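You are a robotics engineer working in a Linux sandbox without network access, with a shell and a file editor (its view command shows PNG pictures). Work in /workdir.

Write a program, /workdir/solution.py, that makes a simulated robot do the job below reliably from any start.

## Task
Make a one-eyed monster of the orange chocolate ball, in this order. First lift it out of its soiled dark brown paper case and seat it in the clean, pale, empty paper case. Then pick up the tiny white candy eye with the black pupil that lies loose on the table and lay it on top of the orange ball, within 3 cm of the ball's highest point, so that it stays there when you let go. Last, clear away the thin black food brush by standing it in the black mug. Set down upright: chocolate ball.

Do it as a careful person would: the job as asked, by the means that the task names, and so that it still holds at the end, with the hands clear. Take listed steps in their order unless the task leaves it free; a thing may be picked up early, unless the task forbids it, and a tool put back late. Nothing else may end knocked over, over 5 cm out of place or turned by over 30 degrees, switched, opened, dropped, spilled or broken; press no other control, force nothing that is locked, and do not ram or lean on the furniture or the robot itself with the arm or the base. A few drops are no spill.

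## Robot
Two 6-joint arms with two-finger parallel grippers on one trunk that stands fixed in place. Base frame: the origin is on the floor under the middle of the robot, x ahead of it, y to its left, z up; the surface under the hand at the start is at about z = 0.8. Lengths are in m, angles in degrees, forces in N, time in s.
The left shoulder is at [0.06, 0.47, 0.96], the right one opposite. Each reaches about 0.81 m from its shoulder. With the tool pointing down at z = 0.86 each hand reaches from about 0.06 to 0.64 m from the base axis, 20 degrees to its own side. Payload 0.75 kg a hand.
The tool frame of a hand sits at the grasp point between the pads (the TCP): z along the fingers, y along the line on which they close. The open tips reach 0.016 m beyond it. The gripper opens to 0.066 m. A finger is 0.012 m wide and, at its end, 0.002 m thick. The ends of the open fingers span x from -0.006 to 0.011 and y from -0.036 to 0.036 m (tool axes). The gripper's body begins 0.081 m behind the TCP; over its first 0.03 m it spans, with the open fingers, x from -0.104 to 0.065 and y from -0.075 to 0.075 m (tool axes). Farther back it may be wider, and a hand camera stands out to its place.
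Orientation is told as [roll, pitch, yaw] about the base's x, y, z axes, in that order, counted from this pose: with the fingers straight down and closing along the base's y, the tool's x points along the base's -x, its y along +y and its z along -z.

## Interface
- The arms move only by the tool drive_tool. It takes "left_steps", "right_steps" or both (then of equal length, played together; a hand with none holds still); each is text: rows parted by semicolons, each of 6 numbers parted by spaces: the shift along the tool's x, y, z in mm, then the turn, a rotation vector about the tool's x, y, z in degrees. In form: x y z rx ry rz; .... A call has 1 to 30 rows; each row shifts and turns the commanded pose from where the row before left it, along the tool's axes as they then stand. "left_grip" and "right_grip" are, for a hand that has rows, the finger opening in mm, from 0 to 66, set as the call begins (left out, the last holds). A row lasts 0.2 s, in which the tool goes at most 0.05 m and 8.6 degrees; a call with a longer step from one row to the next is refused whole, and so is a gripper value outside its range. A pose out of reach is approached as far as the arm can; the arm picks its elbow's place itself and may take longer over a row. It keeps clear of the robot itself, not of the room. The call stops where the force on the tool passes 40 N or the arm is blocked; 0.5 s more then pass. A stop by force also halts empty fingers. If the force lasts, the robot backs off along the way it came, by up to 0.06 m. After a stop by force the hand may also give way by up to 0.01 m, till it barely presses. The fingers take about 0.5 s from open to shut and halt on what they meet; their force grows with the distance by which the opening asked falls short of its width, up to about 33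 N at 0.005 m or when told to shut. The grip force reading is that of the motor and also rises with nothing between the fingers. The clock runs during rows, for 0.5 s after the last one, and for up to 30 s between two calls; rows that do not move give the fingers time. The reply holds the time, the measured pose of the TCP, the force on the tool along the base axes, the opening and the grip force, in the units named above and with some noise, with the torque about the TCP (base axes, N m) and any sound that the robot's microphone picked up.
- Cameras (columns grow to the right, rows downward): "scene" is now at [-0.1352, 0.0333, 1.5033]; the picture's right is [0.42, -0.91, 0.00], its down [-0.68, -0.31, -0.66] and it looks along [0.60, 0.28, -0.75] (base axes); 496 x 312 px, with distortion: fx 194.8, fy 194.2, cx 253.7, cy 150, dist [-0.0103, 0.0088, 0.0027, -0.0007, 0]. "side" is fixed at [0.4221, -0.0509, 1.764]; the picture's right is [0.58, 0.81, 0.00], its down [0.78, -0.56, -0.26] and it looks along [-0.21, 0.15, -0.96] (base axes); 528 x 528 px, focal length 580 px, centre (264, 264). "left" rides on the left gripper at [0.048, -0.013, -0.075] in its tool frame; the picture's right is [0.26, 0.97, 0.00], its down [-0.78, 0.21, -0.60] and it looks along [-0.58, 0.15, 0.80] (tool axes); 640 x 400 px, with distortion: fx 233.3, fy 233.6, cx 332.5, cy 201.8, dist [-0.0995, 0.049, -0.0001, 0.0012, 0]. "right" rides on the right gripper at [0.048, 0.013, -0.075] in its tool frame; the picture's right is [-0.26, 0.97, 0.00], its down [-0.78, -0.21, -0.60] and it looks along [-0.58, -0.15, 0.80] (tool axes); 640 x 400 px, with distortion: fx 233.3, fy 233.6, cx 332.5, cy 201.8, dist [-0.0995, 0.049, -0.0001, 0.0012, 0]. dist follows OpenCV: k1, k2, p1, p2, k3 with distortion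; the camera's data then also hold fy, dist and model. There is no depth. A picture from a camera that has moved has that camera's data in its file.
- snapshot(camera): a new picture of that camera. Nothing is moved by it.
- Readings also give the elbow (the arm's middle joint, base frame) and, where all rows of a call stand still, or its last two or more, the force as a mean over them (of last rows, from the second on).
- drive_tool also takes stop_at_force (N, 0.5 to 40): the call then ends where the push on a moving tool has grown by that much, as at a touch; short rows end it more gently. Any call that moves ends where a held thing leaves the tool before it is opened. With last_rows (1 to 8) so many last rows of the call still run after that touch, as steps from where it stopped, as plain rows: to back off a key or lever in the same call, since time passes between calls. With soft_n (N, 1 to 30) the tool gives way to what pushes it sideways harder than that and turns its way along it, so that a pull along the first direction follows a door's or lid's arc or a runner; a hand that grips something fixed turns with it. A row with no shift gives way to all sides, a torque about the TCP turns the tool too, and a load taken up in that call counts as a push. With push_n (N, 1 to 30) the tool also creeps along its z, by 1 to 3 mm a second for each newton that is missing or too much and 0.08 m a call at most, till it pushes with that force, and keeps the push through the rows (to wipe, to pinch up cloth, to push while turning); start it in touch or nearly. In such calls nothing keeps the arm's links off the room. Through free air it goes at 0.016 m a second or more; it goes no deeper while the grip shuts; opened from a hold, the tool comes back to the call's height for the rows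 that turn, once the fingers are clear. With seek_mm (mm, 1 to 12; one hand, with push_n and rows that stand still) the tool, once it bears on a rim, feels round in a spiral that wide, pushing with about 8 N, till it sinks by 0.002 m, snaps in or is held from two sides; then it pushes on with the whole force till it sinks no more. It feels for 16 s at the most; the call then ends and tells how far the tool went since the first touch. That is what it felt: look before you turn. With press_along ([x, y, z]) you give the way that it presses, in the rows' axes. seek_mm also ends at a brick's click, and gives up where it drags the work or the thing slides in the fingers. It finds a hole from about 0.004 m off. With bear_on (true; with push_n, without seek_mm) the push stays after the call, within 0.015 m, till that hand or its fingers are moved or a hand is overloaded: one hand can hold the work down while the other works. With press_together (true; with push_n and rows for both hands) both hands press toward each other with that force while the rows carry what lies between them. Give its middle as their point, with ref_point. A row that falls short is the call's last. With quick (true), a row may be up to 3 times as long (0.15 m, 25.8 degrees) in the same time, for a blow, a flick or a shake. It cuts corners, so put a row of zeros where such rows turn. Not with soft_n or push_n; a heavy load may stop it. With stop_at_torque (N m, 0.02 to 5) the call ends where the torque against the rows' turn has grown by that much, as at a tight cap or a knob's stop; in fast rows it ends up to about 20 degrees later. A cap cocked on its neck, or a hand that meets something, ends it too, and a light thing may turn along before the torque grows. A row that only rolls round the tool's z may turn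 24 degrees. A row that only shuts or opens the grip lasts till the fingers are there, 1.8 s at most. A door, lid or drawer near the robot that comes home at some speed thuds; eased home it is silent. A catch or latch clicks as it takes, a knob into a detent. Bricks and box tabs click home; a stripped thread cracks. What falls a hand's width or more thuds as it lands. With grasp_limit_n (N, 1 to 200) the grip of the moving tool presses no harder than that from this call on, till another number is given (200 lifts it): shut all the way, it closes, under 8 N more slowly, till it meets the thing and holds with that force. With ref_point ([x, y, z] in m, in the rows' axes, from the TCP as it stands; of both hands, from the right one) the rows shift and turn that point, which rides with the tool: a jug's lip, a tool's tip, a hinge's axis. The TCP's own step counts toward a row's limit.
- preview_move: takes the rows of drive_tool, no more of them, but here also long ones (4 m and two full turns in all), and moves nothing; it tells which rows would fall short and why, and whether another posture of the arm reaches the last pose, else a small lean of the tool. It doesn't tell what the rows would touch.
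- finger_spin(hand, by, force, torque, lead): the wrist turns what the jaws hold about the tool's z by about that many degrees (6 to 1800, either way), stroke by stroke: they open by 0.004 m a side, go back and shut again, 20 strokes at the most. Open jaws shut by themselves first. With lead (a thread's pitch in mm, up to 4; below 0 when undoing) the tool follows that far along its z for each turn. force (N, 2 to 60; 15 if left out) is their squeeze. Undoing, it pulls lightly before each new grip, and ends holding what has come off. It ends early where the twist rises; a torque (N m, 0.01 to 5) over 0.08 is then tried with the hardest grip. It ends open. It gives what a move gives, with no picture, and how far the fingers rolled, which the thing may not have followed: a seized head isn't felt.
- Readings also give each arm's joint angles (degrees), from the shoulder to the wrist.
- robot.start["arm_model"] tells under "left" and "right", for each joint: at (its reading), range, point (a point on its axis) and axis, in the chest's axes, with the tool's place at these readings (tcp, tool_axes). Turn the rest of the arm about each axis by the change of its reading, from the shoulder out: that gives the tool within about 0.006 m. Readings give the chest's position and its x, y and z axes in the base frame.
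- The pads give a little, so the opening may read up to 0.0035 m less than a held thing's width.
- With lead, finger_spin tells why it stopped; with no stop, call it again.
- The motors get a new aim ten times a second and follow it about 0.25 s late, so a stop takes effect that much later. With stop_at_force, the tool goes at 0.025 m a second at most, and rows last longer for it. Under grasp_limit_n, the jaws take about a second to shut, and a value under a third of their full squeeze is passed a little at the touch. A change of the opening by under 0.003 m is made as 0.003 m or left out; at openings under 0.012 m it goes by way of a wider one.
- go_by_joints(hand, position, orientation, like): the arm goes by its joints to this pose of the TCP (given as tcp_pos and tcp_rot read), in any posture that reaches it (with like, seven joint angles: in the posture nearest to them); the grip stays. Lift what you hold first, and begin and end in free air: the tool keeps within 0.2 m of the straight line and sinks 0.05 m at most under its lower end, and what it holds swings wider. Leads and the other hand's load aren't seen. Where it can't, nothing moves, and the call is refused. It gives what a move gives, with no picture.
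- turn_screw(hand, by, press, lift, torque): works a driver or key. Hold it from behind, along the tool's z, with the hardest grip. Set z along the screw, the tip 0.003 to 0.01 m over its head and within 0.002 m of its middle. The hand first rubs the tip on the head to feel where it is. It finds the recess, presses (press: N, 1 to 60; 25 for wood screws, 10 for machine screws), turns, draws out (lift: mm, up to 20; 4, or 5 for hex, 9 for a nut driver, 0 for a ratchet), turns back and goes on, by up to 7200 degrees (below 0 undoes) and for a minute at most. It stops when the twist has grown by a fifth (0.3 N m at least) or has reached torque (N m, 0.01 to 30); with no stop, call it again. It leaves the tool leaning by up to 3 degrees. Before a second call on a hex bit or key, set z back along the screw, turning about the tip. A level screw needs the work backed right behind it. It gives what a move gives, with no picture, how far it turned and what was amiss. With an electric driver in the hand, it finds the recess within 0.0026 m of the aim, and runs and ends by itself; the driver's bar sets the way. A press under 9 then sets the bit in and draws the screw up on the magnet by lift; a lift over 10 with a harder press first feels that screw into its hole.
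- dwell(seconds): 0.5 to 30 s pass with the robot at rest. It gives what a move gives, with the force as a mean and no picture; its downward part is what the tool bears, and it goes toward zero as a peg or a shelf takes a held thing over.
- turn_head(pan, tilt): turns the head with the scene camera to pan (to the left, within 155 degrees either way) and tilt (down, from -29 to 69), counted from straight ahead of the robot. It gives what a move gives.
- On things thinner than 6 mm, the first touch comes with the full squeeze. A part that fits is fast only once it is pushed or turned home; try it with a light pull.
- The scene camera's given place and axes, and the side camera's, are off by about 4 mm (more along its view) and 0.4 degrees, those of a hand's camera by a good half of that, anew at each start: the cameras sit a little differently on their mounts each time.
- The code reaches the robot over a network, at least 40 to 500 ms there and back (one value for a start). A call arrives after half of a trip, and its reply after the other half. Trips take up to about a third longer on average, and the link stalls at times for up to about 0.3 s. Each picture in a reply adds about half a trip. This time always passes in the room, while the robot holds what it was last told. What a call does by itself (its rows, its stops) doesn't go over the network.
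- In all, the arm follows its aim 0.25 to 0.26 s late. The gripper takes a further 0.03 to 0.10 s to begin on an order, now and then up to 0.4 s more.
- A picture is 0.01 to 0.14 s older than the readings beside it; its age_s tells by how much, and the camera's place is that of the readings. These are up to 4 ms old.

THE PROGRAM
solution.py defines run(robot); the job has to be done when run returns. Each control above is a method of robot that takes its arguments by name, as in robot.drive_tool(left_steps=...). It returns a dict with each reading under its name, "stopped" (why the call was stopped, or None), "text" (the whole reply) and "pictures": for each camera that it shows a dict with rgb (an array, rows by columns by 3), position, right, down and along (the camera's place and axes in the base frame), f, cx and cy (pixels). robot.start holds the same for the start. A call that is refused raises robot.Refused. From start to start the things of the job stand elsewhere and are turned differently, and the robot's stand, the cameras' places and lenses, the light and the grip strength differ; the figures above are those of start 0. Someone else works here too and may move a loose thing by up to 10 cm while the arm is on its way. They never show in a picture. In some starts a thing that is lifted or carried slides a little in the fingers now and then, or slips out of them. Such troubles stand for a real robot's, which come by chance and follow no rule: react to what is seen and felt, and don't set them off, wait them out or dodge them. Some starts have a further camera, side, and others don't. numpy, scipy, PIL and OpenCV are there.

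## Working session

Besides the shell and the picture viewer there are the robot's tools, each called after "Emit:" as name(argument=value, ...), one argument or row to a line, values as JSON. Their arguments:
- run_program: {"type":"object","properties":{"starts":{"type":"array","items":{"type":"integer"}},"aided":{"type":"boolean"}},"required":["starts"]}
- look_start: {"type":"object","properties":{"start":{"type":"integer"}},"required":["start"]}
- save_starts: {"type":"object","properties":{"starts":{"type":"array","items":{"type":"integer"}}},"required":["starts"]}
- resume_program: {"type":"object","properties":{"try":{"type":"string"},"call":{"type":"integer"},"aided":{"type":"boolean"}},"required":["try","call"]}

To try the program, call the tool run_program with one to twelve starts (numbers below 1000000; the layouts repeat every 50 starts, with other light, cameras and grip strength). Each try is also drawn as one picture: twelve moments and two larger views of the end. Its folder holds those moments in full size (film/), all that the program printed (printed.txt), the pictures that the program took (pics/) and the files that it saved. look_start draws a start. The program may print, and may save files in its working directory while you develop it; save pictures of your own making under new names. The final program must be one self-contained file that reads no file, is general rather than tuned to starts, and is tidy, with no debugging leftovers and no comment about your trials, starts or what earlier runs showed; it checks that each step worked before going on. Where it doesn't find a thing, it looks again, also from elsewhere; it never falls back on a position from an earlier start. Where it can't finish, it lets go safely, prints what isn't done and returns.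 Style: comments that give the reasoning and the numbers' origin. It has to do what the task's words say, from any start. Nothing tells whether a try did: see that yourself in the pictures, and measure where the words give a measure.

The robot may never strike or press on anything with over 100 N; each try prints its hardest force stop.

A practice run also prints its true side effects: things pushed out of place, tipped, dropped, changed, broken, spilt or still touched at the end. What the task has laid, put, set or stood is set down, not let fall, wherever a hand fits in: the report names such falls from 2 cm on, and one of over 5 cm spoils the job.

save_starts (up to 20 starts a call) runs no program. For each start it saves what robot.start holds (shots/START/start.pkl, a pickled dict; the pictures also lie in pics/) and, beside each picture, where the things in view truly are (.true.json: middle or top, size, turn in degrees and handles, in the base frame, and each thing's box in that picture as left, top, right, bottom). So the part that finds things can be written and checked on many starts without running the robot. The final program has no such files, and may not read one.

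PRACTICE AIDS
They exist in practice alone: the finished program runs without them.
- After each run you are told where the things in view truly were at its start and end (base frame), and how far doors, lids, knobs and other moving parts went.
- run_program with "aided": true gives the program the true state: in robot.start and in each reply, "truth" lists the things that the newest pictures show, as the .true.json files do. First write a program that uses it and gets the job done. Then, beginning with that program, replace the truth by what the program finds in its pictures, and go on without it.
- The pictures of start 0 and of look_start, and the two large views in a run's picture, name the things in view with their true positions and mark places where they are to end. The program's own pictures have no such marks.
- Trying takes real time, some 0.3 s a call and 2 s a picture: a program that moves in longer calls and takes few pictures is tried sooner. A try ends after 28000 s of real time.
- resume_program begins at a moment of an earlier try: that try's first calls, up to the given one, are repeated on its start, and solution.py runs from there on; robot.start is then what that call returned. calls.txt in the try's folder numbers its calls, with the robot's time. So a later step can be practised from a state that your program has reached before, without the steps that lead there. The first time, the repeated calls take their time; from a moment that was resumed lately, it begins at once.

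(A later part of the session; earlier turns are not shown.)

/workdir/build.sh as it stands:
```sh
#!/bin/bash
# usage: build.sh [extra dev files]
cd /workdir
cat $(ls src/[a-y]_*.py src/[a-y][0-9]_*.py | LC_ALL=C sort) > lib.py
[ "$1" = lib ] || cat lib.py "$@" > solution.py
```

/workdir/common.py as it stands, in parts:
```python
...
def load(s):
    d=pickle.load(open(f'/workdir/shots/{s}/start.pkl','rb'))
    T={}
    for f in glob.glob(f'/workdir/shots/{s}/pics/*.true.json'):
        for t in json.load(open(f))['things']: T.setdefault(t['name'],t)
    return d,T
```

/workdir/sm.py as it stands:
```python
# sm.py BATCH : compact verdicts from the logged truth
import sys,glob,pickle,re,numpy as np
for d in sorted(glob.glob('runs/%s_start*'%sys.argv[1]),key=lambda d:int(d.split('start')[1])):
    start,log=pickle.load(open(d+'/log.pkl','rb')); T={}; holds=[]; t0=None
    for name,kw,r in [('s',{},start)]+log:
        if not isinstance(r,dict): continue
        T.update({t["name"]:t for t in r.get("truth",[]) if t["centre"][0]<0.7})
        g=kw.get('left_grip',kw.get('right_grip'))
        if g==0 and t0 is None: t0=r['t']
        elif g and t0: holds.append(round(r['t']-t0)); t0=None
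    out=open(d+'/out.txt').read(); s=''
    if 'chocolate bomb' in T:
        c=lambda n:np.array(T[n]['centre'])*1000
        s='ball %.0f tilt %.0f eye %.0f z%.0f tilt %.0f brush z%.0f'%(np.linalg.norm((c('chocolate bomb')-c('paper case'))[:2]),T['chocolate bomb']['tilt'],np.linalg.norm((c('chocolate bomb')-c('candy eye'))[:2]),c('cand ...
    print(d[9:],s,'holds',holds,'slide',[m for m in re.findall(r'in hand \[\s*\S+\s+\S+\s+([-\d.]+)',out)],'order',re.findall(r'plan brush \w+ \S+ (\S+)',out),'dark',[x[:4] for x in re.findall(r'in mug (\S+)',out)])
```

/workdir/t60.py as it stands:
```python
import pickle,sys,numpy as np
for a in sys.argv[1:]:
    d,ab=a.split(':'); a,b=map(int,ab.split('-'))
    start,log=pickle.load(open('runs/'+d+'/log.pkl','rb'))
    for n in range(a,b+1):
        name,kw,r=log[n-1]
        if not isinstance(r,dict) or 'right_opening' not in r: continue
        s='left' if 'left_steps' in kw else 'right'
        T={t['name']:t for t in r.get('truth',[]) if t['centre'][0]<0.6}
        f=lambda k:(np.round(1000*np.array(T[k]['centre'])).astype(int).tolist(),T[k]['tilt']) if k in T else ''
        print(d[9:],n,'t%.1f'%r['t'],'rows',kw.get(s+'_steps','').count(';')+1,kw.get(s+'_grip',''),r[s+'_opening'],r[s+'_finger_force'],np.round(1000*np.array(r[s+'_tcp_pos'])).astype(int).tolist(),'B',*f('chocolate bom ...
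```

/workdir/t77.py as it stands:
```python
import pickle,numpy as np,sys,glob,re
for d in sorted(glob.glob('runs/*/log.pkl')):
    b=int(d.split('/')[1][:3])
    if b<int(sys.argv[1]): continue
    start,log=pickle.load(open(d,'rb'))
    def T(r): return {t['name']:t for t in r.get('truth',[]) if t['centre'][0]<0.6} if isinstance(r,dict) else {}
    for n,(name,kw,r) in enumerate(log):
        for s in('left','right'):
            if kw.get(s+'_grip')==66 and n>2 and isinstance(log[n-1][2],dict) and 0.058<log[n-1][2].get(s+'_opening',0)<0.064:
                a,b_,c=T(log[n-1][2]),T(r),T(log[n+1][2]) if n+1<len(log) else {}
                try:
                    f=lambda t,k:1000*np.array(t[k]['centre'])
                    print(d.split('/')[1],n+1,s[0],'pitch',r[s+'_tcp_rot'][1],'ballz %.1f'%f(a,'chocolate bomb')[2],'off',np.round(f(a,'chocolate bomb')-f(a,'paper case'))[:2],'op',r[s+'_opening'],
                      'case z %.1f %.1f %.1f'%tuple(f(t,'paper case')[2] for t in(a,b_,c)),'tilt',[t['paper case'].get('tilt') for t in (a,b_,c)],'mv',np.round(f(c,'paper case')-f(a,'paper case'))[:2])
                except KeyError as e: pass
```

Emit:
run_program(
  starts=[0,8,50,54,55,56,57,58,59,60,61,62],
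  aided=true,
)

```text
start 0: the program ran to its end; ended at 233 s after 123 calls; force stops 0; side effects: none; picture: runs/028_start0/film.png
truly, at the start (base frame, m): chocolate bomb middle [0.43, -0.09, 0.833], turned -90.0 degrees; paper case middle [0.421, 0.115, 0.814], turned 43.0 degrees; candy eye middle [0.28, 0.016, 0.802], turned 102.0 degrees; food brush middle [0.287, 0.038, 0.803], turned -180.0 degrees; mug middle [0.373, 0.266, 0.847], turned 5.0 degrees; soiled paper case middle [0.43, -0.09, 0.814], turned -90.0 degrees; skeleton hand ornament middle [0.648, 0.218, 0.821], turned -90.0 degrees; left eye of the bomb middle [0.655, 0.06, 0.866], turned -79.0 degrees; right eye of the bomb middle [0.663, 0.043, 0.866], turned -116.0 degrees; left table drawer middle [0.471, 0.37, 0.683], slid to 0.0 (shut 0.0, open 0.36); chocolate bomb with eyes middle [0.661, 0.053, 0.833], turned -90.0 degrees
truly, at the end (base frame, m): chocolate bomb middle [0.418, 0.115, 0.833], turned -37.0 degrees; paper case middle [0.421, 0.115, 0.814], turned 43.0 degrees; candy eye middle [0.422, 0.117, 0.867], turned 134.0 degrees; food brush middle [0.361, 0.282, 0.874], turned -109.0 degrees; mug middle [0.373, 0.266, 0.847], turned 6.0 degrees; round piping nozzle middle [0.522, -0.394, 0.814], turned -4.0 degrees; round-tip piping bag middle [0.519, -0.488, 0.82]; soiled paper case middle [0.43, -0.089, 0.814], turned -89.0 degrees; grass piping nozzle middle [0.601, -0.394, 0.814], turned -177.0 degrees; candle remote middle [0.58, 0.57, 0.807], turned -90.0 degrees; grass-tip piping bag middle [0.602, -0.488, 0.821]; right table drawer middle [0.471, -0.27, 0.683], slid to 0.0 (shut 0.0, open 0.36); left table drawer middle [0.471, 0.37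, 0.683], slid to 0.0 (shut 0.0, open 0.36); sponge middle [0.545, 0.72, 0.816]
truly, parts that move: left table drawer slides from 0 (shut) to 360 (open) mm: 0 at the start, 0 to 0 on the way, 0 at the end; right table drawer slides from 0 (shut) to 360 (open) mm: 0 at the start, 0 to 0 on the way, 0 at the end; remote off button slides from 0 (shut) to 2 (open) mm: -0 at the start, -0 to -0 on the way, -0 at the end; remote on button slides from 0 (shut) to 2 (open) mm: -0 at the start, -0 to -0 on the way, -0 at the end; string lights switch slides from -12 (shut) to 0 (open) mm: -0 at the start, -0 to -0 on the way, -0 at the end
122 All done.

start 8: the program ran to its end; ended at 344 s after 186 calls; force stops 0; side effects: none; picture: runs/028_start8/film.png
truly, at the start (base frame, m): chocolate bomb middle [0.43, -0.14, 0.833], turned -90.0 degrees; paper case middle [0.397, -0.017, 0.814], turned -96.0 degrees; candy eye middle [0.299, -0.144, 0.802], turned 12.0 degrees; food brush middle [0.287, -0.022, 0.803], turned -106.0 degrees; mug middle [0.403, 0.171, 0.847], turned -98.0 degrees; soiled paper case middle [0.43, -0.14, 0.814], turned -90.0 degrees; round piping nozzle middle [0.522, -0.444, 0.814], turned -4.0 degrees; short flameless candle middle [0.698, -0.238, 0.875], turned -50.0 degrees; right table drawer middle [0.471, -0.32, 0.683], slid to 0.0 (shut 0.0, open 0.36); grass piping nozzle middle [0.601, -0.444, 0.814], turned -177.0 degrees; round-tip piping bag middle [0.519, -0.538, 0.82]; right eye of the bomb middle [0.663, -0.007, 0.866], turned -116.0 degrees; left eye of the bomb middle [0.655, 0.01, 0.866], turned -79.0 degrees
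truly, at the end (base frame, m): chocolate bomb middle [0.396, -0.02, 0.833], turned -79.0 degrees; paper case middle [0.397, -0.017, 0.814], turned -97.0 degrees; candy eye middle [0.393, -0.023, 0.867], turned 31.0 degrees; food brush middle [0.414, 0.207, 0.875], turned -116.0 degrees; mug middle [0.403, 0.171, 0.847], turned -98.0 degrees; round piping nozzle middle [0.522, -0.444, 0.814], turned -4.0 degrees; soiled paper case middle [0.43, -0.14, 0.814], turned -90.0 degrees; remote off button middle [0.566, 0.52, 0.815], slid to -0.0 (shut 0.0, open 0.002); round-tip piping bag middle [0.519, -0.538, 0.82]; candle remote middle [0.58, 0.52, 0.807], turned -90.0 degrees; remote on button middle [0.601, 0.52, 0.815], slid to -0.0 (shut 0.0, open 0.002); grass piping nozzle middle [0.601, -0.444, 0.814], turned -177.0 degrees; sponge middle [0.545, 0.67, 0.816]; right table drawer middle [0.471, -0.32, 0.683], slid to 0.0 (shut 0.0, open 0.36); grass-tip piping bag middle [0.602, -0.538, 0.821]; left table drawer middle [0.471, 0.32, 0.683], slid to 0.0 (shut 0.0, open 0.36)
truly, parts that move: right table drawer slides from 0 (shut) to 360 (open) mm: 0 at the start, 0 to 0 on the way, 0 at the end; remote on button slides from 0 (shut) to 2 (open) mm: -0 at the start, -0 to -0 on the way, -0 at the end; left table drawer slides from 0 (shut) to 360 (open) mm: 0 at the start, 0 to 0 on the way, 0 at the end; remote off button slides from 0 (shut) to 2 (open) mm: -0 at the start, -0 to -0 on the way, -0 at the end; dial turns from 0 (shut) to 355 (open) degrees: 0 at the start, 0 to 0 on the way, 0 at the end; string lights switch slides from -12 (shut) to 0 (open) mm: -0 at the start, -0 to -0 on the way, -0 at the end
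 85 Trouble: the eye isn't where it was
113 Trouble: the eye isn't where it was
185 All done.

start 50: the program ran to its end; ended at 241 s after 129 calls; force stops 0; side effects: none; picture: runs/028_start50/film.png
truly, at the start (base frame, m): chocolate bomb middle [0.43, -0.09, 0.833], turned -90.0 degrees; paper case middle [0.421, 0.115, 0.814], turned 43.0 degrees; candy eye middle [0.28, 0.016, 0.802], turned 102.0 degrees; food brush middle [0.287, 0.038, 0.803], turned -180.0 degrees; mug middle [0.373, 0.266, 0.847], turned 5.0 degrees; soiled paper case middle [0.43, -0.09, 0.814], turned -90.0 degrees; skeleton hand ornament middle [0.648, 0.218, 0.821], turned -90.0 degrees
truly, at the end (base frame, m): chocolate bomb middle [0.419, 0.116, 0.833], turned -38.0 degrees; paper case middle [0.421, 0.115, 0.814], turned 43.0 degrees; candy eye middle [0.42, 0.116, 0.867], turned 137.0 degrees; food brush middle [0.361, 0.283, 0.874], turned -109.0 degrees; mug middle [0.373, 0.266, 0.847], turned 5.0 degrees; round piping nozzle middle [0.522, -0.394, 0.814], turned -4.0 degrees; round-tip piping bag middle [0.519, -0.488, 0.82]; soiled paper case middle [0.43, -0.09, 0.814], turned -90.0 degrees; grass piping nozzle middle [0.601, -0.394, 0.814], turned -177.0 degrees; candle remote middle [0.58, 0.57, 0.807], turned -90.0 degrees; grass-tip piping bag middle [0.602, -0.488, 0.821]; right table drawer middle [0.471, -0.27, 0.683], slid to 0.0 (shut 0.0, open 0.36); left table drawer middle [0.471, 0.37, 0.683], slid to 0.0 (shut 0.0, open 0.36); sponge middle [0.545, 0.72, 0.816]
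truly, parts that move: right table drawer slides from 0 (shut) to 360 (open) mm: 0 at the start, 0 to 0 on the way, 0 at the end; left table drawer slides from 0 (shut) to 360 (open) mm: 0 at the start, 0 to 0 on the way, 0 at the end; remote off button slides from 0 (shut) to 2 (open) mm: -0 at the start, -0 to -0 on the way, -0 at the end; remote on button slides from 0 (shut) to 2 (open) mm: -0 at the start, -0 to -0 on the way, -0 at the end; string lights switch slides from -12 (shut) to 0 (open) mm: -0 at the start, -0 to -0 on the way, -0 at the end
128 All done.

start 54: the program ran to its end; ended at 293 s after 154 calls; force stops 0; side effects: none; picture: runs/028_start54/film.png
truly, at the start (base frame, m): chocolate bomb middle [0.48, -0.09, 0.833], turned -90.0 degrees; paper case middle [0.449, 0.045, 0.814], turned -71.0 degrees; candy eye middle [0.323, -0.011, 0.802], turned -53.0 degrees; food brush middle [0.33, 0.2, 0.803], turned -142.0 degrees; mug middle [0.468, 0.299, 0.847], turned 113.0 degrees; soiled paper case middle [0.48, -0.09, 0.814], turned -90.0 degrees
truly, at the end (base frame, m): chocolate bomb middle [0.442, 0.049, 0.833], turned -81.0 degrees; paper case middle [0.445, 0.047, 0.814], turned -70.0 degrees; candy eye middle [0.442, 0.049, 0.867], turned -41.0 degrees; food brush middle [0.475, 0.296, 0.869], turned 82.0 degrees; mug middle [0.468, 0.299, 0.847], turned 113.0 degrees; round piping nozzle middle [0.572, -0.394, 0.814], turned -4.0 degrees; round-tip piping bag middle [0.569, -0.488, 0.82]; soiled paper case middle [0.48, -0.09, 0.814], turned -90.0 degrees; grass piping nozzle middle [0.651, -0.394, 0.814], turned -177.0 degrees; candle remote middle [0.63, 0.57, 0.807], turned -90.0 degrees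; grass-tip piping bag middle [0.652, -0.488, 0.821]; left table drawer middle [0.521, 0.37, 0.683], slid to 0.0 (shut 0.0, open 0.36); right table drawer middle [0.521, -0.27, 0.683], slid to 0.0 (shut 0.0, open 0.36)
truly, parts that move: right table drawer slides from 0 (shut) to 360 (open) mm: 0 at the start, 0 to 0 on the way, 0 at the end; left table drawer slides from 0 (shut) to 360 (open) mm: 0 at the start, 0 to 0 on the way, 0 at the end; string lights switch slides from -12 (shut) to 0 (open) mm: -0 at the start, -0 to -0 on the way, -0 at the end; remote off button slides from 0 (shut) to 2 (open) mm: -0 at the start, -0 to -0 on the way, -0 at the end; remote on button slides from 0 (shut) to 2 (open) mm: -0 at the start, -0 to -0 on the way, -0 at the end
 48 Trouble: the right arm was stopped: stopped in row 13 (right hand): the held thing left the tool; the commanded pose is now the measured one
153 All done.

start 55: the program ran to its end; ended at 302 s after 176 calls; force stops 0; side effects: none; picture: runs/028_start55/film.png
truly, at the start (base frame, m): chocolate bomb middle [0.43, -0.09, 0.833], turned -90.0 degrees; paper case middle [0.424, 0.089, 0.814], turned -113.0 degrees; candy eye middle [0.278, -0.086, 0.802], turned -160.0 degrees; food brush middle [0.281, 0.181, 0.803], turned -78.0 degrees; mug middle [0.421, 0.244, 0.847], turned 59.0 degrees; soiled paper case middle [0.43, -0.09, 0.814], turned -90.0 degrees; skeleton hand ornament middle [0.648, 0.218, 0.821], turned -90.0 degrees; chocolate bomb with eyes middle [0.661, 0.053, 0.833], turned -90.0 degrees
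truly, at the end (base frame, m): chocolate bomb middle [0.424, 0.086, 0.833], turned -59.0 degrees; paper case middle [0.424, 0.089, 0.814], turned -114.0 degrees; candy eye middle [0.422, 0.086, 0.867], turned -163.0 degrees; food brush middle [0.421, 0.248, 0.875], turned -114.0 degrees; mug middle [0.421, 0.244, 0.847], turned 59.0 degrees; round piping nozzle middle [0.522, -0.394, 0.814], turned -4.0 degrees; round-tip piping bag middle [0.519, -0.488, 0.82]; soiled paper case middle [0.43, -0.09, 0.814], turned -90.0 degrees; grass piping nozzle middle [0.601, -0.394, 0.814], turned -177.0 degrees; candle remote middle [0.58, 0.57, 0.807], turned -90.0 degrees; grass-tip piping bag middle [0.602, -0.488, 0.821]; right table drawer middle [0.471, -0.27, 0.683], slid to 0.0 (shut 0.0, open 0.36); left table drawer middle [0.471, 0.37, 0.683], slid to 0.0 (shut 0.0, open 0.36); sponge middle [0.545, 0.72, 0.816]
truly, parts that move: right table drawer slides from 0 (shut) to 360 (open) mm: 0 at the start, 0 to 0 on the way, 0 at the end; left table drawer slides from 0 (shut) to 360 (open) mm: 0 at the start, 0 to 0 on the way, 0 at the end; remote off button slides from 0 (shut) to 2 (open) mm: -0 at the start, -0 to -0 on the way, -0 at the end; remote on button slides from 0 (shut) to 2 (open) mm: -0 at the start, -0 to -0 on the way, -0 at the end; string lights switch slides from -12 (shut) to 0 (open) mm: -0 at the start, -0 to -0 on the way, -0 at the end
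175 All done.

start 56: the program ran to its end; ended at 244 s after 123 calls; force stops 0; side effects: none; picture: runs/028_start56/film.png
truly, at the start (base frame, m): chocolate bomb middle [0.48, -0.04, 0.833], turned -90.0 degrees; paper case middle [0.448, 0.076, 0.814], turned -179.0 degrees; candy eye middle [0.316, 0.109, 0.802], turned 76.0 degrees; food brush middle [0.354, 0.205, 0.803], turned -91.0 degrees; mug middle [0.478, 0.257, 0.847], turned -74.0 degrees; soiled paper case middle [0.48, -0.04, 0.814], turned -90.0 degrees
truly, at the end (base frame, m): chocolate bomb middle [0.449, 0.076, 0.833], turned -81.0 degrees; paper case middle [0.448, 0.076, 0.814], turned -179.0 degrees; candy eye middle [0.451, 0.073, 0.867], turned 86.0 degrees; food brush middle [0.48, 0.263, 0.869], turned -44.0 degrees; mug middle [0.478, 0.257, 0.847], turned -74.0 degrees; round piping nozzle middle [0.572, -0.344, 0.814], turned -4.0 degrees; round-tip piping bag middle [0.569, -0.438, 0.82]; grass piping nozzle middle [0.651, -0.344, 0.814], turned -177.0 degrees; grass-tip piping bag middle [0.652, -0.438, 0.821]; soiled paper case middle [0.48, -0.04, 0.814], turned -90.0 degrees; remote off button middle [0.616, 0.62, 0.815], slid to -0.0 (shut 0.0, open 0.002); left table drawer middle [0.521, 0.42, 0.683], slid to 0.0 (shut 0.0, open 0.36)
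truly, parts that move: remote off button slides from 0 (shut) to 2 (open) mm: -0 at the start, -0 to -0 on the way, -0 at the end; left table drawer slides from 0 (shut) to 360 (open) mm: 0 at the start, 0 to 0 on the way, 0 at the end; right table drawer slides from 0 (shut) to 360 (open) mm: 0 at the start, 0 to 0 on the way, 0 at the end; remote on button slides from 0 (shut) to 2 (open) mm: -0 at the start, -0 to -0 on the way, -0 at the end
122 All done.

start 57: the program ran to its end; ended at 307 s after 139 calls; force stops 0; side effects: none; picture: runs/028_start57/film.png
truly, at the start (base frame, m): chocolate bomb middle [0.43, -0.09, 0.833], turned -90.0 degrees; paper case middle [0.395, 0.032, 0.814], turned -3.0 degrees; candy eye middle [0.281, 0.002, 0.802], turned 89.0 degrees; food brush middle [0.269, 0.118, 0.803], turned 59.0 degrees; mug middle [0.424, 0.298, 0.847], turned -175.0 degrees; soiled paper case middle [0.43, -0.09, 0.814], turned -90.0 degrees
truly, at the end (base frame, m): chocolate bomb middle [0.394, 0.031, 0.833], turned -79.0 degrees; paper case middle [0.395, 0.032, 0.814], turned -3.0 degrees; candy eye middle [0.395, 0.028, 0.867], turned 100.0 degrees; food brush middle [0.445, 0.321, 0.875], turned -101.0 degrees; mug middle [0.424, 0.298, 0.847], turned -175.0 degrees; round piping nozzle middle [0.522, -0.394, 0.814], turned -4.0 degrees; round-tip piping bag middle [0.519, -0.488, 0.82]; soiled paper case middle [0.43, -0.09, 0.814], turned -90.0 degrees; grass piping nozzle middle [0.601, -0.394, 0.814], turned -177.0 degrees; candle remote middle [0.58, 0.57, 0.807], turned -90.0 degrees; grass-tip piping bag middle [0.602, -0.488, 0.821]; right table drawer middle [0.471, -0.27, 0.683], slid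 to 0.0 (shut 0.0, open 0.36); left table drawer middle [0.471, 0.37, 0.683], slid to 0.0 (shut 0.0, open 0.36); sponge middle [0.545, 0.72, 0.816]
truly, parts that move: right table drawer slides from 0 (shut) to 360 (open) mm: 0 at the start, 0 to 0 on the way, 0 at the end; left table drawer slides from 0 (shut) to 360 (open) mm: 0 at the start, 0 to 0 on the way, 0 at the end; remote off button slides from 0 (shut) to 2 (open) mm: -0 at the start, -0 to -0 on the way, -0 at the end; remote on button slides from 0 (shut) to 2 (open) mm: -0 at the start, -0 to -0 on the way, -0 at the end; string lights switch slides from -12 (shut) to 0 (open) mm: -0 at the start, -0 to -0 on the way, -0 at the end
 99 Trouble: the brush has moved
138 All done.

start 58: the program ran to its end; ended at 307 s after 139 calls; force stops 0; side effects: none; picture: runs/028_start58/film.png
truly, at the start (base frame, m): chocolate bomb middle [0.43, -0.14, 0.833], turned -90.0 degrees; paper case middle [0.397, -0.017, 0.814], turned -96.0 degrees; candy eye middle [0.299, -0.144, 0.802], turned 12.0 degrees; food brush middle [0.287, -0.022, 0.803], turned -106.0 degrees; mug middle [0.403, 0.171, 0.847], turned -98.0 degrees; soiled paper case middle [0.43, -0.14, 0.814], turned -90.0 degrees; left eye of the bomb middle [0.655, 0.01, 0.866], turned -79.0 degrees; right eye of the bomb middle [0.663, -0.007, 0.866], turned -116.0 degrees
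truly, at the end (base frame, m): chocolate bomb middle [0.398, -0.015, 0.833], turned -78.0 degrees; paper case middle [0.397, -0.017, 0.814], turned -96.0 degrees; candy eye middle [0.396, -0.018, 0.867], turned 13.0 degrees; food brush middle [0.441, 0.152, 0.874], turned -151.0 degrees; mug middle [0.422, 0.123, 0.847], turned -96.0 degrees; round piping nozzle middle [0.522, -0.444, 0.814], turned -4.0 degrees; soiled paper case middle [0.43, -0.14, 0.814], turned -90.0 degrees; remote off button middle [0.566, 0.52, 0.815], slid to -0.0 (shut 0.0, open 0.002); round-tip piping bag middle [0.519, -0.538, 0.82]; candle remote middle [0.58, 0.52, 0.807], turned -90.0 degrees; remote on button middle [0.601, 0.52, 0.815], slid to -0.0 (shut 0.0, open 0.002); grass piping nozzle middle [0.601, -0.444, 0.814], turned -177.0 degrees; sponge middle [0.545, 0.67, 0.816]; right table drawer middle [0.471, -0.32, 0.683], slid to 0.0 (shut 0.0, open 0.36); grass-tip piping bag middle [0.602, -0.538, 0.821]; left table drawer middle [0.471, 0.32, 0.683], slid to 0.0 (shut 0.0, open 0.36)
truly, parts that move: right table drawer slides from 0 (shut) to 360 (open) mm: 0 at the start, 0 to 0 on the way, 0 at the end; remote off button slides from 0 (shut) to 2 (open) mm: -0 at the start, -0 to -0 on the way, -0 at the end; left table drawer slides from 0 (shut) to 360 (open) mm: 0 at the start, 0 to 0 on the way, 0 at the end; remote on button slides from 0 (shut) to 2 (open) mm: -0 at the start, -0 to -0 on the way, -0 at the end; string lights switch slides from -12 (shut) to 0 (open) mm: -0 at the start, -0 to -0 on the way, -0 at the end
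 97 Trouble: the mug isn't where it was
138 All done.

start 59: the program ran to its end; ended at 238 s after 127 calls; force stops 0; side effects: none; picture: runs/028_start59/film.png
truly, at the start (base frame, m): chocolate bomb middle [0.43, -0.09, 0.833], turned -90.0 degrees; paper case middle [0.407, 0.074, 0.814], turned -72.0 degrees; candy eye middle [0.244, -0.076, 0.802], turned -97.0 degrees; food brush middle [0.293, 0.12, 0.803], turned -127.0 degrees; mug middle [0.331, 0.291, 0.847], turned 86.0 degrees; soiled paper case middle [0.43, -0.09, 0.814], turned -90.0 degrees; left eye of the bomb middle [0.655, 0.06, 0.866], turned -79.0 degrees
truly, at the end (base frame, m): chocolate bomb middle [0.408, 0.076, 0.833], turned -78.0 degrees; paper case middle [0.407, 0.074, 0.814], turned -72.0 degrees; candy eye middle [0.409, 0.072, 0.867], turned -94.0 degrees; food brush middle [0.331, 0.285, 0.869], turned 85.0 degrees; mug middle [0.331, 0.291, 0.847], turned 86.0 degrees; round piping nozzle middle [0.522, -0.394, 0.814], turned -4.0 degrees; round-tip piping bag middle [0.519, -0.488, 0.82]; soiled paper case middle [0.43, -0.09, 0.814], turned -90.0 degrees; grass piping nozzle middle [0.601, -0.394, 0.814], turned -177.0 degrees; candle remote middle [0.58, 0.57, 0.807], turned -90.0 degrees; grass-tip piping bag middle [0.602, -0.488, 0.821]; right table drawer middle [0.471, -0.27, 0.683], slid to 0.0 (shut 0.0, open 0.36); left table drawer middle [0.471, 0.37, 0.683], slid to 0.0 (shut 0.0, open 0.36); sponge middle [0.545, 0.72, 0.816]
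truly, parts that move: right table drawer slides from 0 (shut) to 360 (open) mm: 0 at the start, 0 to 0 on the way, 0 at the end; left table drawer slides from 0 (shut) to 360 (open) mm: 0 at the start, 0 to 0 on the way, 0 at the end; remote on button slides from 0 (shut) to 2 (open) mm: -0 at the start, -0 to -0 on the way, -0 at the end; remote off button slides from 0 (shut) to 2 (open) mm: -0 at the start, -0 to -0 on the way, -0 at the end; string lights switch slides from -12 (shut) to 0 (open) mm: -0 at the start, -0 to -0 on the way, -0 at the end
126 All done.

start 60: the program ran to its end; ended at 261 s after 131 calls; force stops 0; side effects: none; picture: runs/028_start60/film.png
truly, at the start (base frame, m): chocolate bomb middle [0.43, -0.09, 0.833], turned -90.0 degrees; paper case middle [0.427, 0.068, 0.814], turned -154.0 degrees; candy eye middle [0.273, 0.009, 0.802], turned 160.0 degrees; food brush middle [0.269, 0.141, 0.803], turned 131.0 degrees; mug middle [0.356, 0.293, 0.847], turned -178.0 degrees; soiled paper case middle [0.43, -0.09, 0.814], turned -90.0 degrees; skeleton hand ornament middle [0.648, 0.218, 0.821], turned -90.0 degrees; chocolate bomb with eyes middle [0.661, 0.053, 0.833], turned -90.0 degrees
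truly, at the end (base frame, m): chocolate bomb middle [0.427, 0.068, 0.833], turned -80.0 degrees; paper case middle [0.427, 0.068, 0.814], turned -154.0 degrees; candy eye middle [0.425, 0.071, 0.867], turned 177.0 degrees; food brush middle [0.388, 0.279, 0.875], turned 121.0 degrees; mug middle [0.356, 0.293, 0.847], turned -178.0 degrees; round piping nozzle middle [0.522, -0.394, 0.814], turned -4.0 degrees; round-tip piping bag middle [0.519, -0.488, 0.82]; soiled paper case middle [0.43, -0.09, 0.814], turned -90.0 degrees; grass piping nozzle middle [0.601, -0.394, 0.814], turned -177.0 degrees; candle remote middle [0.58, 0.57, 0.807], turned -90.0 degrees; grass-tip piping bag middle [0.602, -0.488, 0.821]; right table drawer middle [0.471, -0.27, 0.683], slid to 0.0 (shut 0.0, open 0.36); left table drawer middle [0.471, 0.37, 0.683], slid to 0.0 (shut 0.0, open 0.36); sponge middle [0.545, 0.72, 0.816]
truly, parts that move: right table drawer slides from 0 (shut) to 360 (open) mm: 0 at the start, 0 to 0 on the way, 0 at the end; left table drawer slides from 0 (shut) to 360 (open) mm: 0 at the start, 0 to 0 on the way, 0 at the end; remote off button slides from 0 (shut) to 2 (open) mm: -0 at the start, -0 to -0 on the way, -0 at the end; remote on button slides from 0 (shut) to 2 (open) mm: -0 at the start, -0 to -0 on the way, -0 at the end; string lights switch slides from -12 (shut) to 0 (open) mm: -0 at the start, -0 to -0 on the way, -0 at the end
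130 All done.

start 61: the program ran to its end; ended at 322 s after 153 calls; force stops 0; side effects: none; picture: runs/028_start61/film.png
truly, at the start (base frame, m): chocolate bomb middle [0.48, -0.04, 0.833], turned -90.0 degrees; paper case middle [0.439, 0.071, 0.814], turned -55.0 degrees; candy eye middle [0.355, 0.084, 0.802], turned 61.0 degrees; food brush middle [0.349, 0.226, 0.803], turned 48.0 degrees; mug middle [0.484, 0.306, 0.847], turned 76.0 degrees; soiled paper case middle [0.48, -0.04, 0.814], turned -90.0 degrees; left eye of the bomb middle [0.705, 0.11, 0.866], turned -79.0 degrees; skeleton hand ornament middle [0.698, 0.267, 0.821], turned -90.0 degrees
truly, at the end (base frame, m): chocolate bomb middle [0.442, 0.072, 0.833], turned -81.0 degrees; paper case middle [0.44, 0.07, 0.814], turned -55.0 degrees; candy eye middle [0.445, 0.068, 0.867], turned 75.0 degrees; food brush middle [0.484, 0.31, 0.875], turned -103.0 degrees; mug middle [0.484, 0.306, 0.847], turned 76.0 degrees; round piping nozzle middle [0.572, -0.344, 0.814], turned -4.0 degrees; round-tip piping bag middle [0.569, -0.438, 0.82]; grass piping nozzle middle [0.651, -0.344, 0.814], turned -177.0 degrees; grass-tip piping bag middle [0.652, -0.438, 0.821]; soiled paper case middle [0.48, -0.04, 0.814], turned -90.0 degrees; left table drawer middle [0.521, 0.42, 0.683], slid to 0.0 (shut 0.0, open 0.36)
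truly, parts that move: left table drawer slides from 0 (shut) to 360 (open) mm: 0 at the start, 0 to 0 on the way, 0 at the end; right table drawer slides from 0 (shut) to 360 (open) mm: 0 at the start, 0 to 0 on the way, 0 at the end; remote off button slides from 0 (shut) to 2 (open) mm: -0 at the start, -0 to -0 on the way, -0 at the end; remote on button slides from 0 (shut) to 2 (open) mm: -0 at the start, -0 to -0 on the way, -0 at the end
 78 Trouble: the eye isn't where it was
152 All done.

start 62: the program ran to its end; ended at 250 s after 141 calls; force stops 0; side effects: none; picture: runs/028_start62/film.png
truly, at the start (base frame, m): chocolate bomb middle [0.48, -0.09, 0.833], turned -90.0 degrees; paper case middle [0.469, 0.039, 0.814], turned 131.0 degrees; candy eye middle [0.345, 0.024, 0.802], turned 170.0 degrees; food brush middle [0.325, 0.119, 0.803], turned -102.0 degrees; mug middle [0.454, 0.261, 0.847], turned -37.0 degrees; soiled paper case middle [0.48, -0.09, 0.814], turned -90.0 degrees
truly, at the end (base frame, m): chocolate bomb middle [0.468, 0.039, 0.833], turned -81.0 degrees; paper case middle [0.469, 0.039, 0.814], turned 131.0 degrees; candy eye middle [0.466, 0.038, 0.867], turned -180.0 degrees; food brush middle [0.448, 0.29, 0.874], turned -116.0 degrees; mug middle [0.454, 0.261, 0.847], turned -37.0 degrees; round piping nozzle middle [0.572, -0.394, 0.814], turned -4.0 degrees; round-tip piping bag middle [0.569, -0.488, 0.82]; soiled paper case middle [0.48, -0.09, 0.814], turned -90.0 degrees; grass piping nozzle middle [0.651, -0.394, 0.814], turned -177.0 degrees; candle remote middle [0.63, 0.57, 0.807], turned -90.0 degrees; right table drawer middle [0.521, -0.27, 0.683], slid to 0.0 (shut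 0.0, open 0.36); grass-tip piping bag middle [0.652, -0.488, 0.821]
truly, parts that move: right table drawer slides from 0 (shut) to 360 (open) mm: 0 at the start, 0 to 0 on the way, 0 at the end; left table drawer slides from 0 (shut) to 360 (open) mm: 0 at the start, 0 to 0 on the way, 0 at the end; remote off button slides from 0 (shut) to 2 (open) mm: -0 at the start, -0 to -0 on the way, -0 at the end; remote on button slides from 0 (shut) to 2 (open) mm: -0 at the start, -0 to -0 on the way, -0 at the end; string lights switch slides from -12 (shut) to 0 (open) mm: -0 at the start, -0 to -0 on the way, -0 at the end
140 All done.
```

```bash
cd /workdir; python sm.py 028; timeout 200 python t77.py 28 | cut -c1-150; python t75.py 27 | tail; for s in 8 61 55; do echo == $s; grep -v "# touch" runs/028_start$s/out.txt | grep -E "eye|Trouble|over ball" | cut -c1-150 | head -44; done
```

```text
start0 ball 3 tilt 0 eye 4 z867 tilt 8 brush z874 holds [13, 12, 23] slide ['-6.5', '-6.81', '-5.25'] order ['1'] dark ['0.58']
start8 ball 3 tilt 0 eye 4 z867 tilt 7 brush z875 holds [12, 3, 4, 12, 22] slide ['-6.56', '-6.51', '41.73'] order ['1'] dark ['0.52']
start50 ball 2 tilt 0 eye 1 z867 tilt 3 brush z874 holds [13, 16, 22] slide ['-6.81', '-7.05', '-6.14'] order ['1'] dark ['0.49']
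start54 ball 4 tilt 0 eye 0 z867 tilt 1 brush z869 holds [8, 37, 10, 23] slide ['-6.32', '-4.58', '-4.81', '-16.63'] order ['1'] dark ['0.47']
start55 ball 3 tilt 0 eye 2 z867 tilt 2 brush z875 holds [16, 11, 11, 24] slide ['-7.03', '-7.53', '-17.26'] order ['1'] dark ['0.56']
start56 ball 1 tilt 0 eye 4 z867 tilt 7 brush z869 holds [12, 12, 21] slide ['-5.99', '-6.59', '0.66'] order ['-1'] dark ['0.67']
start57 ball 1 tilt 0 eye 3 z867 tilt 6 brush z875 holds [14, 15, 30] slide ['-6.59', '-6.69', '38.49'] order ['1', '1'] dark ['0.65']
start58 ball 2 tilt 0 eye 4 z867 tilt 6 brush z874 holds [16, 12, 26] slide ['-6.81', '-6.78', '43.51'] order ['1', '1'] dark ['0.56']
start59 ball 2 tilt 0 eye 4 z867 tilt 8 brush z869 holds [15, 12, 20] slide ['-6.05', '-6.23', '-7.87'] order ['-1'] dark ['0.39']
start60 ball 0 tilt 0 eye 4 z867 tilt 6 brush z875 holds [16, 10, 21] slide ['-2.12', '-2.2', '-2.37'] order ['1'] dark ['0.58']
start61 ball 3 tilt 0 eye 5 z867 tilt 9 brush z875 holds [19, 11, 28] slide ['-5.61', '-5.62', '-5.32'] order ['1'] dark ['0.54']
start62 ball 1 tilt 0 eye 2 z867 tilt 4 brush z874 holds [13, 17, 22] slide ['-6.1', '-6.21', '0.34'] order ['1'] dark ['0.59']
028_start0 54 l pitch -34.9 ballz 838.0 off [-3.  0.] op 0.0661 case z 814.0 814.0 814.0 tilt [0, 0, 0] mv [0. 0.]
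028_start50 54 l pitch -34.9 ballz 838.0 off [-1.  1.] op 0.0659 case z 814.0 814.0 814.0 tilt [0, 0, 0] mv [0. 0.]
028_start54 84 l pitch -10.5 ballz 838.0 off [-4.  2.] op 0.0661 case z 814.0 814.0 814.0 tilt [0, 0, 0] mv [-1.  0.]
028_start55 59 r pitch -33.0 ballz 838.0 off [-1. -4.] op 0.0661 case z 814.0 814.0 814.0 tilt [0, 0, 0] mv [1. 0.]
028_start56 53 r pitch -35.0 ballz 836.0 off [1. 0.] op 0.0661 case z 814.0 814.0 814.0 tilt [0, 0, 0] mv [0. 0.]
028_start57 56 r pitch -17.0 ballz 837.0 off [-1. -1.] op 0.066 case z 814.0 814.0 814.0 tilt [0, 0, 0] mv [0. 0.]
028_start58 58 r pitch -10.1 ballz 839.0 off [1. 2.] op 0.066 case z 814.0 814.0 814.0 tilt [0, 0, 0] mv [0. 0.]
028_start59 56 r pitch -27.4 ballz 836.0 off [1. 2.] op 0.0661 case z 814.0 814.0 814.0 tilt [0, 0, 0] mv [0. 0.]
028_start60 55 r pitch -30.8 ballz 836.0 off [0. 0.] op 0.066 case z 814.0 814.0 814.0 tilt [0, 0, 0] mv [0. 0.]
028_start61 61 r pitch -30.8 ballz 835.0 off [3. 2.] op 0.0658 case z 814.0 815.0 814.0 tilt [0, 1, 0] mv [ 1. -1.]
028_start62 55 r pitch -30.5 ballz 837.0 off [0. 0.] op 0.0661 case z 814.0 815.0 814.0 tilt [0, 0, 0] mv [0. 0.]
028_start8 57 r pitch -9.6 ballz 836.0 off [-1. -3.] op 0.066 case z 814.0 814.0 814.0 tilt [0, 0, 0] mv [0. 0.]
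20 releases
028_55 94 off 4 gap 3.0 tilt 8 w 9.6 F 14 lean 13 moved 117 False
ok: gap [0 0 1 1 1 1 1 1 1 1 1 1 2 2 2 2 2 2 3]
w [8.7 8.7 8.8 9.  9.  9.1 9.1 9.2 9.2 9.2 9.2 9.2 9.3 9.3 9.4 9.5 9.6 9.6
 9.7]
== 8
 34 # found eye [ 297.56 -141.95  804.  ]
 61 # plan eye right 9.999999999999998 0.8952802448803358 10 0
 69 # sight eye [array([ 0.9 , -0.35,  0.  ])]
 72 # sight eye [array([ 0.46,  0.18, -0.  ])]
 80 # eye miss [ 0.58 -0.12 -0.1 ] 800.331256764191 [np.float64(0.5594521760940552), np.float64(0.6191288828849792)]
 82 # grip eye 0.021 4.7
 85 Trouble: the eye isn't where it was
 90 # search eye [np.float64(0.4593495875597), array([ 298.49, -142.58,  804.  ])]
 90 # plan eye right 10.0 0.8952802448803372 10 0
 97 # sight eye [array([-0.08,  0.05,  0.  ])]
100 # sight eye [array([ 0.43,  0.29, -0.  ])]
107 # eye miss [ 0.29  0.4  -0.05] 800.4289640692868 [np.float64(0.5911971926689148), np.float64(0.5446183681488037)]
110 # grip eye 0.021 5.5
113 Trouble: the eye isn't where it was
118 # search eye [np.float64(0.46867878377437594), array([ 298.31, -142.33,  804.  ])]
118 # plan eye right 10.0 0.9363341622323397 15 5
125 # sight eye [array([ 0.16, -0.12, -0.  ])]
129 # sight eye [array([0.26, 0.31, 0.  ])]
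136 # eye miss [-0.79 -0.68  0.14] 800.3596549356309 [np.float64(0.5489130020141602), np.float64(0.5950383543968201)]
138 # grip eye 0.0095 8.6
143 # over ball [-1.09 -1.31 -0.97] False
147 # eye on ball 0.28003734 [-2.95 -3.08 35.75]
182 # eye on ball 0.2729243 [-2.95 -3.08 35.75]
== 61
 34 # found eye [354.3   86.33 804.  ]
 66 # plan eye left 10.0 0.8952802448803387 10 0
 74 # sight eye [array([ 0.25, -2.55, -0.  ])]
 78 # sight eye []
 78 Trouble: the eye isn't where it was
 84 # search eye [np.float64(0.18953435122966766), array([307.73,   4.92, 804.  ])]
 86 # plan eye left 10.0 0.8952802448803387 10 0
 93 # sight eye [array([0.2, 0.3, 0. ])]
 96 # sight eye [array([ 0.26, -0.13, -0.  ])]
106 # eye miss [ 1.49  0.38 -0.26] 803.2547849267381 [np.float64(0.222745880484581), np.float64(0.29472264647483826)]
108 # grip eye 0.0094 12.6
112 # over ball [ 0.33 -1.25  0.21] False
116 # eye on ball 0.2823758 [ 2.08 -4.09 35.71]
149 # eye on ball 0.2815619 [ 2.08 -4.09 35.71]
== 55
 34 # found eye [285.2  -84.96 804.  ]
 64 # plan eye left 14.999999999999998 0.8429203673205103 15 0
 72 # sight eye [array([-1.64, -1.91, -0.  ])]
 77 # sight eye [array([ 0.59, -0.86,  0.  ])]
 86 # eye miss [ 1.15 -1.49 -0.31] 802.1254220347101 [np.float64(0.444110244512558), np.float64(0.46742182970046997)]
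 88 # grip eye 0.0096 13.7
 92 # over ball [-2.72  3.59 -2.59] False
 93 # over ball [-2.09  0.85  0.29] False
 97 # eye on ball 0.02535969 [-9.84 -6.01 34.11]
 99 # eye on ball 0.027016878 [-2.95  2.95 35.76]
101 # eye on ball 0.027618587 [ 2.08 -3.09 35.81]
107 # search eye [np.float64(0.5150405091047286), array([338.53, 128.86, 804.  ])]
107 # plan eye left 10.0 0.8772802448803387 10 0
114 # sight eye [array([ 1.44, -1.94, -0.  ])]
118 # sight eye [array([ 0.58, -0.09, -0.  ])]
126 # eye miss [ 1.08  0.01 -0.19] 801.3001506976464 [np.float64(0.404329389333725), np.float64(0.44805020093917847)]
128 # grip eye 0.0099 6.1
134 # over ball [ 0.01 -0.62 -0.31] False
138 # eye on ball 0.27689874 [-1.95 -0.07 35.95]
172 # eye on ball 0.27212116 [-0.94 -0.07 35.99]
```

```bash
cd /workdir && grep -h "in hand" runs/028*/out.txt | awk 'NR%3==0 || 1' | awk '{print $NF}' | cut -c1-5 | tr '\n' ' '; echo; python t60.py 028_start8:74-84 | cut -c1-130; python t60.py 028_start8:104-111 | cut -c1-130; python t60.py 028_start55:88-96 | cut -c1-130;  grep -h "grip eye" runs/02[2-8]*/out.txt | awk '$5>0.012'; python - <<'E'
import pickle
start,log=pickle.load(open('/workdir/runs/028_start8/log.pkl','rb'))
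for n in range(74,84):
    r=log[n-1][2]
    if 'right_contact_force' in r: print(n,r['right_contact_force'],r['right_tcp_pos'],r['right_opening'],r['right_finger_force'],r['t'])
E
```

```text
0.416 0.541 0.0 0.475 0.55 0.0 0.0 0.491 0.558 0.0 0.441 0.5 0.0 0.483 0.608 0.075 0.558 0.641 0.733 0.65 0.691 0.866 0.516 0.525 0.0 0.491 0.583 0.0 0.508 0.616 0.0 0.508 0.45 0.058 0.608 0.658 0.666 
8 74 t145.6 rows 4  0.0241 0.1 [301, -141, 825] B [396, -20, 833] 0 E [299, -144, 802] 0 
8 75 t147.3 rows 5  0.0241 0.1 [301, -141, 822] B [396, -20, 833] 0 E [299, -144, 802] 0 
8 76 t148.6 rows 3  0.0241 0.0 [300, -141, 820] B [396, -20, 833] 0 E [299, -144, 802] 0 
8 77 t149.9 rows 3  0.0241 0.1 [301, -141, 818] B [396, -20, 833] 0 E [299, -144, 802] 0 
8 78 t151.2 rows 3  0.0241 0.0 [301, -141, 818] B [396, -20, 833] 0 E [299, -144, 802] 0 
8 79 t152.3 rows 2  0.0241 0.0 [301, -141, 818] B [396, -20, 833] 0 E [299, -144, 802] 0 
8 81 t159.0 rows 4 0 0.021 4.8 [301, -141, 818] B [396, -20, 833] 0 E [299, -144, 802] 0 
8 82 t160.1 rows 2  0.021 4.7 [301, -141, 818] B [396, -20, 833] 0 E [299, -144, 802] 0 
8 83 t161.6 rows 4 24 0.0226 0.1 [301, -141, 818] B [396, -20, 833] 0 E [299, -144, 802] 0 
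8 84 t162.7 rows 2  0.0226 0.1 [301, -141, 818] B [396, -20, 833] 0 E [299, -144, 802] 0 
8 104 t197.2 rows 3  0.024 0.0 [301, -141, 818] B [396, -20, 833] 0 E [299, -144, 802] 0 
8 105 t198.5 rows 3  0.024 0.1 [301, -141, 818] B [396, -20, 833] 0 E [299, -144, 802] 0 
8 106 t199.7 rows 2  0.024 0.0 [301, -141, 818] B [396, -20, 833] 0 E [299, -144, 802] 0 
8 108 t206.3 rows 4 0 0.0225 4.9 [301, -142, 818] B [396, -20, 833] 0 E [299, -144, 802] 0 
8 109 t207.4 rows 2  0.0211 5.3 [301, -142, 818] B [396, -20, 833] 0 E [299, -144, 802] 0 
8 110 t208.5 rows 2  0.021 5.5 [301, -142, 818] B [396, -20, 833] 0 E [299, -144, 802] 0 
8 111 t210.0 rows 4 24 0.0226 0.0 [301, -142, 818] B [396, -20, 833] 0 E [299, -144, 802] 0 
55 88 t160.4 rows 2  0.0096 13.7 [281, -84, 819] B [424, 86, 833] 0 E [276, -87, 803] 7 
55 89 t164.7 rows 18  0.0096 13.0 [425, 92, 889] B [424, 86, 833] 0 E [421, 88, 873] 7 
55 91 t166.4 rows 4  0.0096 13.3 [425, 92, 887] B [424, 86, 833] 0 E [422, 89, 871] 7 
55 92 t167.6 rows 3  0.0096 13.6 [424, 94, 882] B [424, 86, 833] 1 E [420, 90, 867] 8 
55 93 t169.2 rows 5  0.0096 13.8 [424, 91, 885] B [424, 86, 833] 0 E [421, 88, 870] 8 
55 94 t170.8 rows 4 24 0.0244 0.0 [424, 90, 885] B [424, 86, 833] 0 E [334, 128, 802] 0 
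55 95 t173.6 rows 11  0.0244 0.1 [423, 90, 930] B [424, 86, 833] 0 E [334, 128, 802] 0 
55 96 t175.3 rows 5  0.0244 0.2 [433, 103, 957] B [424, 86, 833] 0 E [334, 128, 802] 0 
 83 # grip eye 0.0219 4.2
145 # grip eye 0.0253 2.5
175 # grip eye 0.0199 2.7
201 # grip eye 0.0213 3.7
239 # grip eye 0.0187 3.0
267 # grip eye 0.0211 2.4
295 # grip eye 0.0213 3.3
325 # grip eye 0.0218 2.8
352 # grip eye 0.0224 2.0
379 # grip eye 0.0175 2.1
 92 # grip eye 0.0132 2.1
129 # grip eye 0.0168 2.3
120 # grip eye 0.0191 2.2
 82 # grip eye 0.021 4.7
110 # grip eye 0.021 5.5
74 [-7.4, -11.1, 3.7] [0.3014, -0.1408, 0.8253] 0.0241 0.1 145.6
75 [1.7, 1.4, 6.5] [0.3008, -0.1412, 0.8215] 0.0241 0.1 147.3
76 [1.9, 1.1, 5.6] [0.3005, -0.1411, 0.8199] 0.0241 0.0 148.6
77 [0.5, 1.1, 6.5] [0.3006, -0.141, 0.8176] 0.0241 0.1 149.9
78 [1.0, -0.7, 15.3] [0.3007, -0.141, 0.8175] 0.0241 0.0 151.2
79 [2.5, 2.8, 13.8] [0.3007, -0.141, 0.8175] 0.0241 0.0 152.3
81 [-0.8, -2.1, 10.3] [0.3006, -0.1409, 0.8175] 0.021 4.8 159.0
82 [-1.4, -1.9, 11.2] [0.3006, -0.1409, 0.8175] 0.021 4.7 160.1
83 [-0.5, -0.7, 10.6] [0.3006, -0.1409, 0.8175] 0.0226 0.1 161.6
```

```bash
cd /workdir && for b in 025 026 027 028; do echo $b; grep -h "grip eye" runs/$b*/out.txt | awk '$5<0.012 {printf "%s/%s ", $5*1000,$6}'; echo; done; python - <<'E'
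import pickle,glob,re
for d in sorted(glob.glob('/workdir/runs/02[68]_start*'))[:14]:
    start,log=pickle.load(open(d+'/log.pkl','rb'))
    ns=[int(l[:3]) for l in open(d+'/out.txt') if 'grip eye' in l and float(l.split()[4])<0.012]
    n=ns[-1]; s='left' if 'left_steps' in log[n-1][1] else 'right'
    print(d[-11:],[(round(1000*log[k][2][s+'_opening'],1),log[k][2][s+'_finger_force']) for k in range(n-3,n+5) if s+'_opening' in log[k][2]])
E
```

```text
025
9.4/8.0 9.4/10.9 9/16.8 9.5/8.4 9.1/13.4 9.4/11.1 9.2/14.6 9.2/11.0 9.3/13.4 9.5/11.7 9.2/17.5 
026
9.5/10.6 10/4.1 10.9/2.4 9/9.1 9.5/3.1 9.8/2.0 9.1/11.8 10.8/2.4 8.1/20.8 10.4/2.2 
027
9.2/8.6 9.2/13.7 9.4/10.3 9.9/7.3 9.2/8.0 9.2/7.2 9.2/7.0 9.6/5.1 9.7/7.7 9.6/6.2 9.3/11.9 
028
9/16.9 9.1/18.3 9.1/11.6 9.6/13.7 9.9/6.1 9.3/13.8 9.6/7.6 9.9/7.0 8.7/12.1 9.2/13.0 9.4/12.6 9.2/8.6 9.5/8.6 
026_start13 [(10.0, 4.1), (10.0, 4.1), (9.9, 3.5), (9.9, 3.3), (24.0, 0.0), (24.0, 0.0)]
026_start19 [(10.9, 2.0), (10.9, 2.4), (9.0, 14.9), (9.0, 14.6), (23.8, 0.0), (23.8, 0.1)]
/026_start3 [(9.0, 9.0), (9.0, 9.1), (9.0, 9.6), (9.0, 9.1), (24.0, 0.1), (24.0, 0.1)]
026_start53 [(9.5, 3.1), (9.5, 3.1), (9.2, 3.4), (9.2, 3.1), (24.1, 0.1), (24.1, 0.1)]
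026_start63 [(9.8, 2.0), (9.8, 2.0), (9.8, 2.6), (23.8, 0.1), (23.8, 0.1), (23.8, 0.1)]
026_start65 [(9.1, 11.8), (9.1, 11.8), (9.1, 11.8), (24.2, 0.0), (24.2, 0.0), (24.2, 0.0)]
026_start69 [(10.8, 2.4), (10.8, 2.4), (9.7, 10.8), (9.7, 10.7), (23.5, 0.0), (23.5, 0.1)]
026_start73 [(10.4, 2.1), (10.4, 2.2), (8.7, 11.1), (23.5, 0.2), (23.5, 0.0), (23.5, 0.2)]
/028_start0 [(9.0, 17.6), (9.0, 16.9), (9.0, 17.7), (9.0, 16.3), (9.0, 17.8), (9.0, 17.2)]
028_start50 [(9.1, 18.0), (9.1, 18.3), (9.1, 17.9), (9.1, 17.8), (9.1, 17.7), (9.1, 17.3)]
028_start54 [(9.1, 12.0), (9.1, 11.6), (9.1, 12.7), (9.1, 12.1), (9.1, 12.6), (9.1, 12.2)]
028_start55 [(9.9, 6.3), (9.9, 6.1), (9.6, 5.3), (9.6, 5.8), (9.6, 5.6), (9.6, 5.7)]
028_start56 [(9.3, 13.8), (9.3, 13.8), (9.3, 13.4), (9.3, 14.0), (9.3, 13.8), (9.3, 13.5)]
028_start57 [(9.6, 7.1), (9.6, 7.6), (9.6, 7.5), (9.6, 7.4), (9.6, 7.2), (9.6, 7.2)]
```

```bash
cd /workdir && cat dev.sh; cat x1.py | head -30; grep -H "grip eye" runs/028_start{0,50,54,56,57}/out.txt
```

```text
#!/bin/bash
# dev.sh [try call [experiment file]]
cd /workdir; ./build.sh src/z_dev.py $3
[ -n "$1" ] && sed -i "s/^RESUME = None/RESUME = ('$1', $2)/" solution.py
python -c "import ast;ast.parse(open('solution.py').read())"

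def EXP(job):
    arm = job.arms[0]
    arm.slide(arm.pose()[0] - 0.01 * UP)
    for size, rows in ((0.002, 3), (0.001, 3), (0.0, 3), (0.002, 6), (0.003, 2)):
        D = []
        for _ in range(12 if size else 6):
            before, now = arm.pose()
            arm.send([arm.aim + (arm.line(before - size * UP, now, 1)[-1] - arm.q) * (size > 0)] * rows)
            D.append(1000 * (arm.pose()[0] - before))
        print(size, rows, np.array(D)[:, 2], np.array(D)[:, :2].std(0))
runs/028_start0/out.txt: 77 # grip eye 0.009 16.9
runs/028_start50/out.txt: 81 # grip eye 0.0091 18.3
runs/028_start54/out.txt:109 # grip eye 0.0091 11.6
runs/028_start56/out.txt: 80 # grip eye 0.0093 13.8
runs/028_start57/out.txt: 85 # grip eye 0.0096 7.6
```

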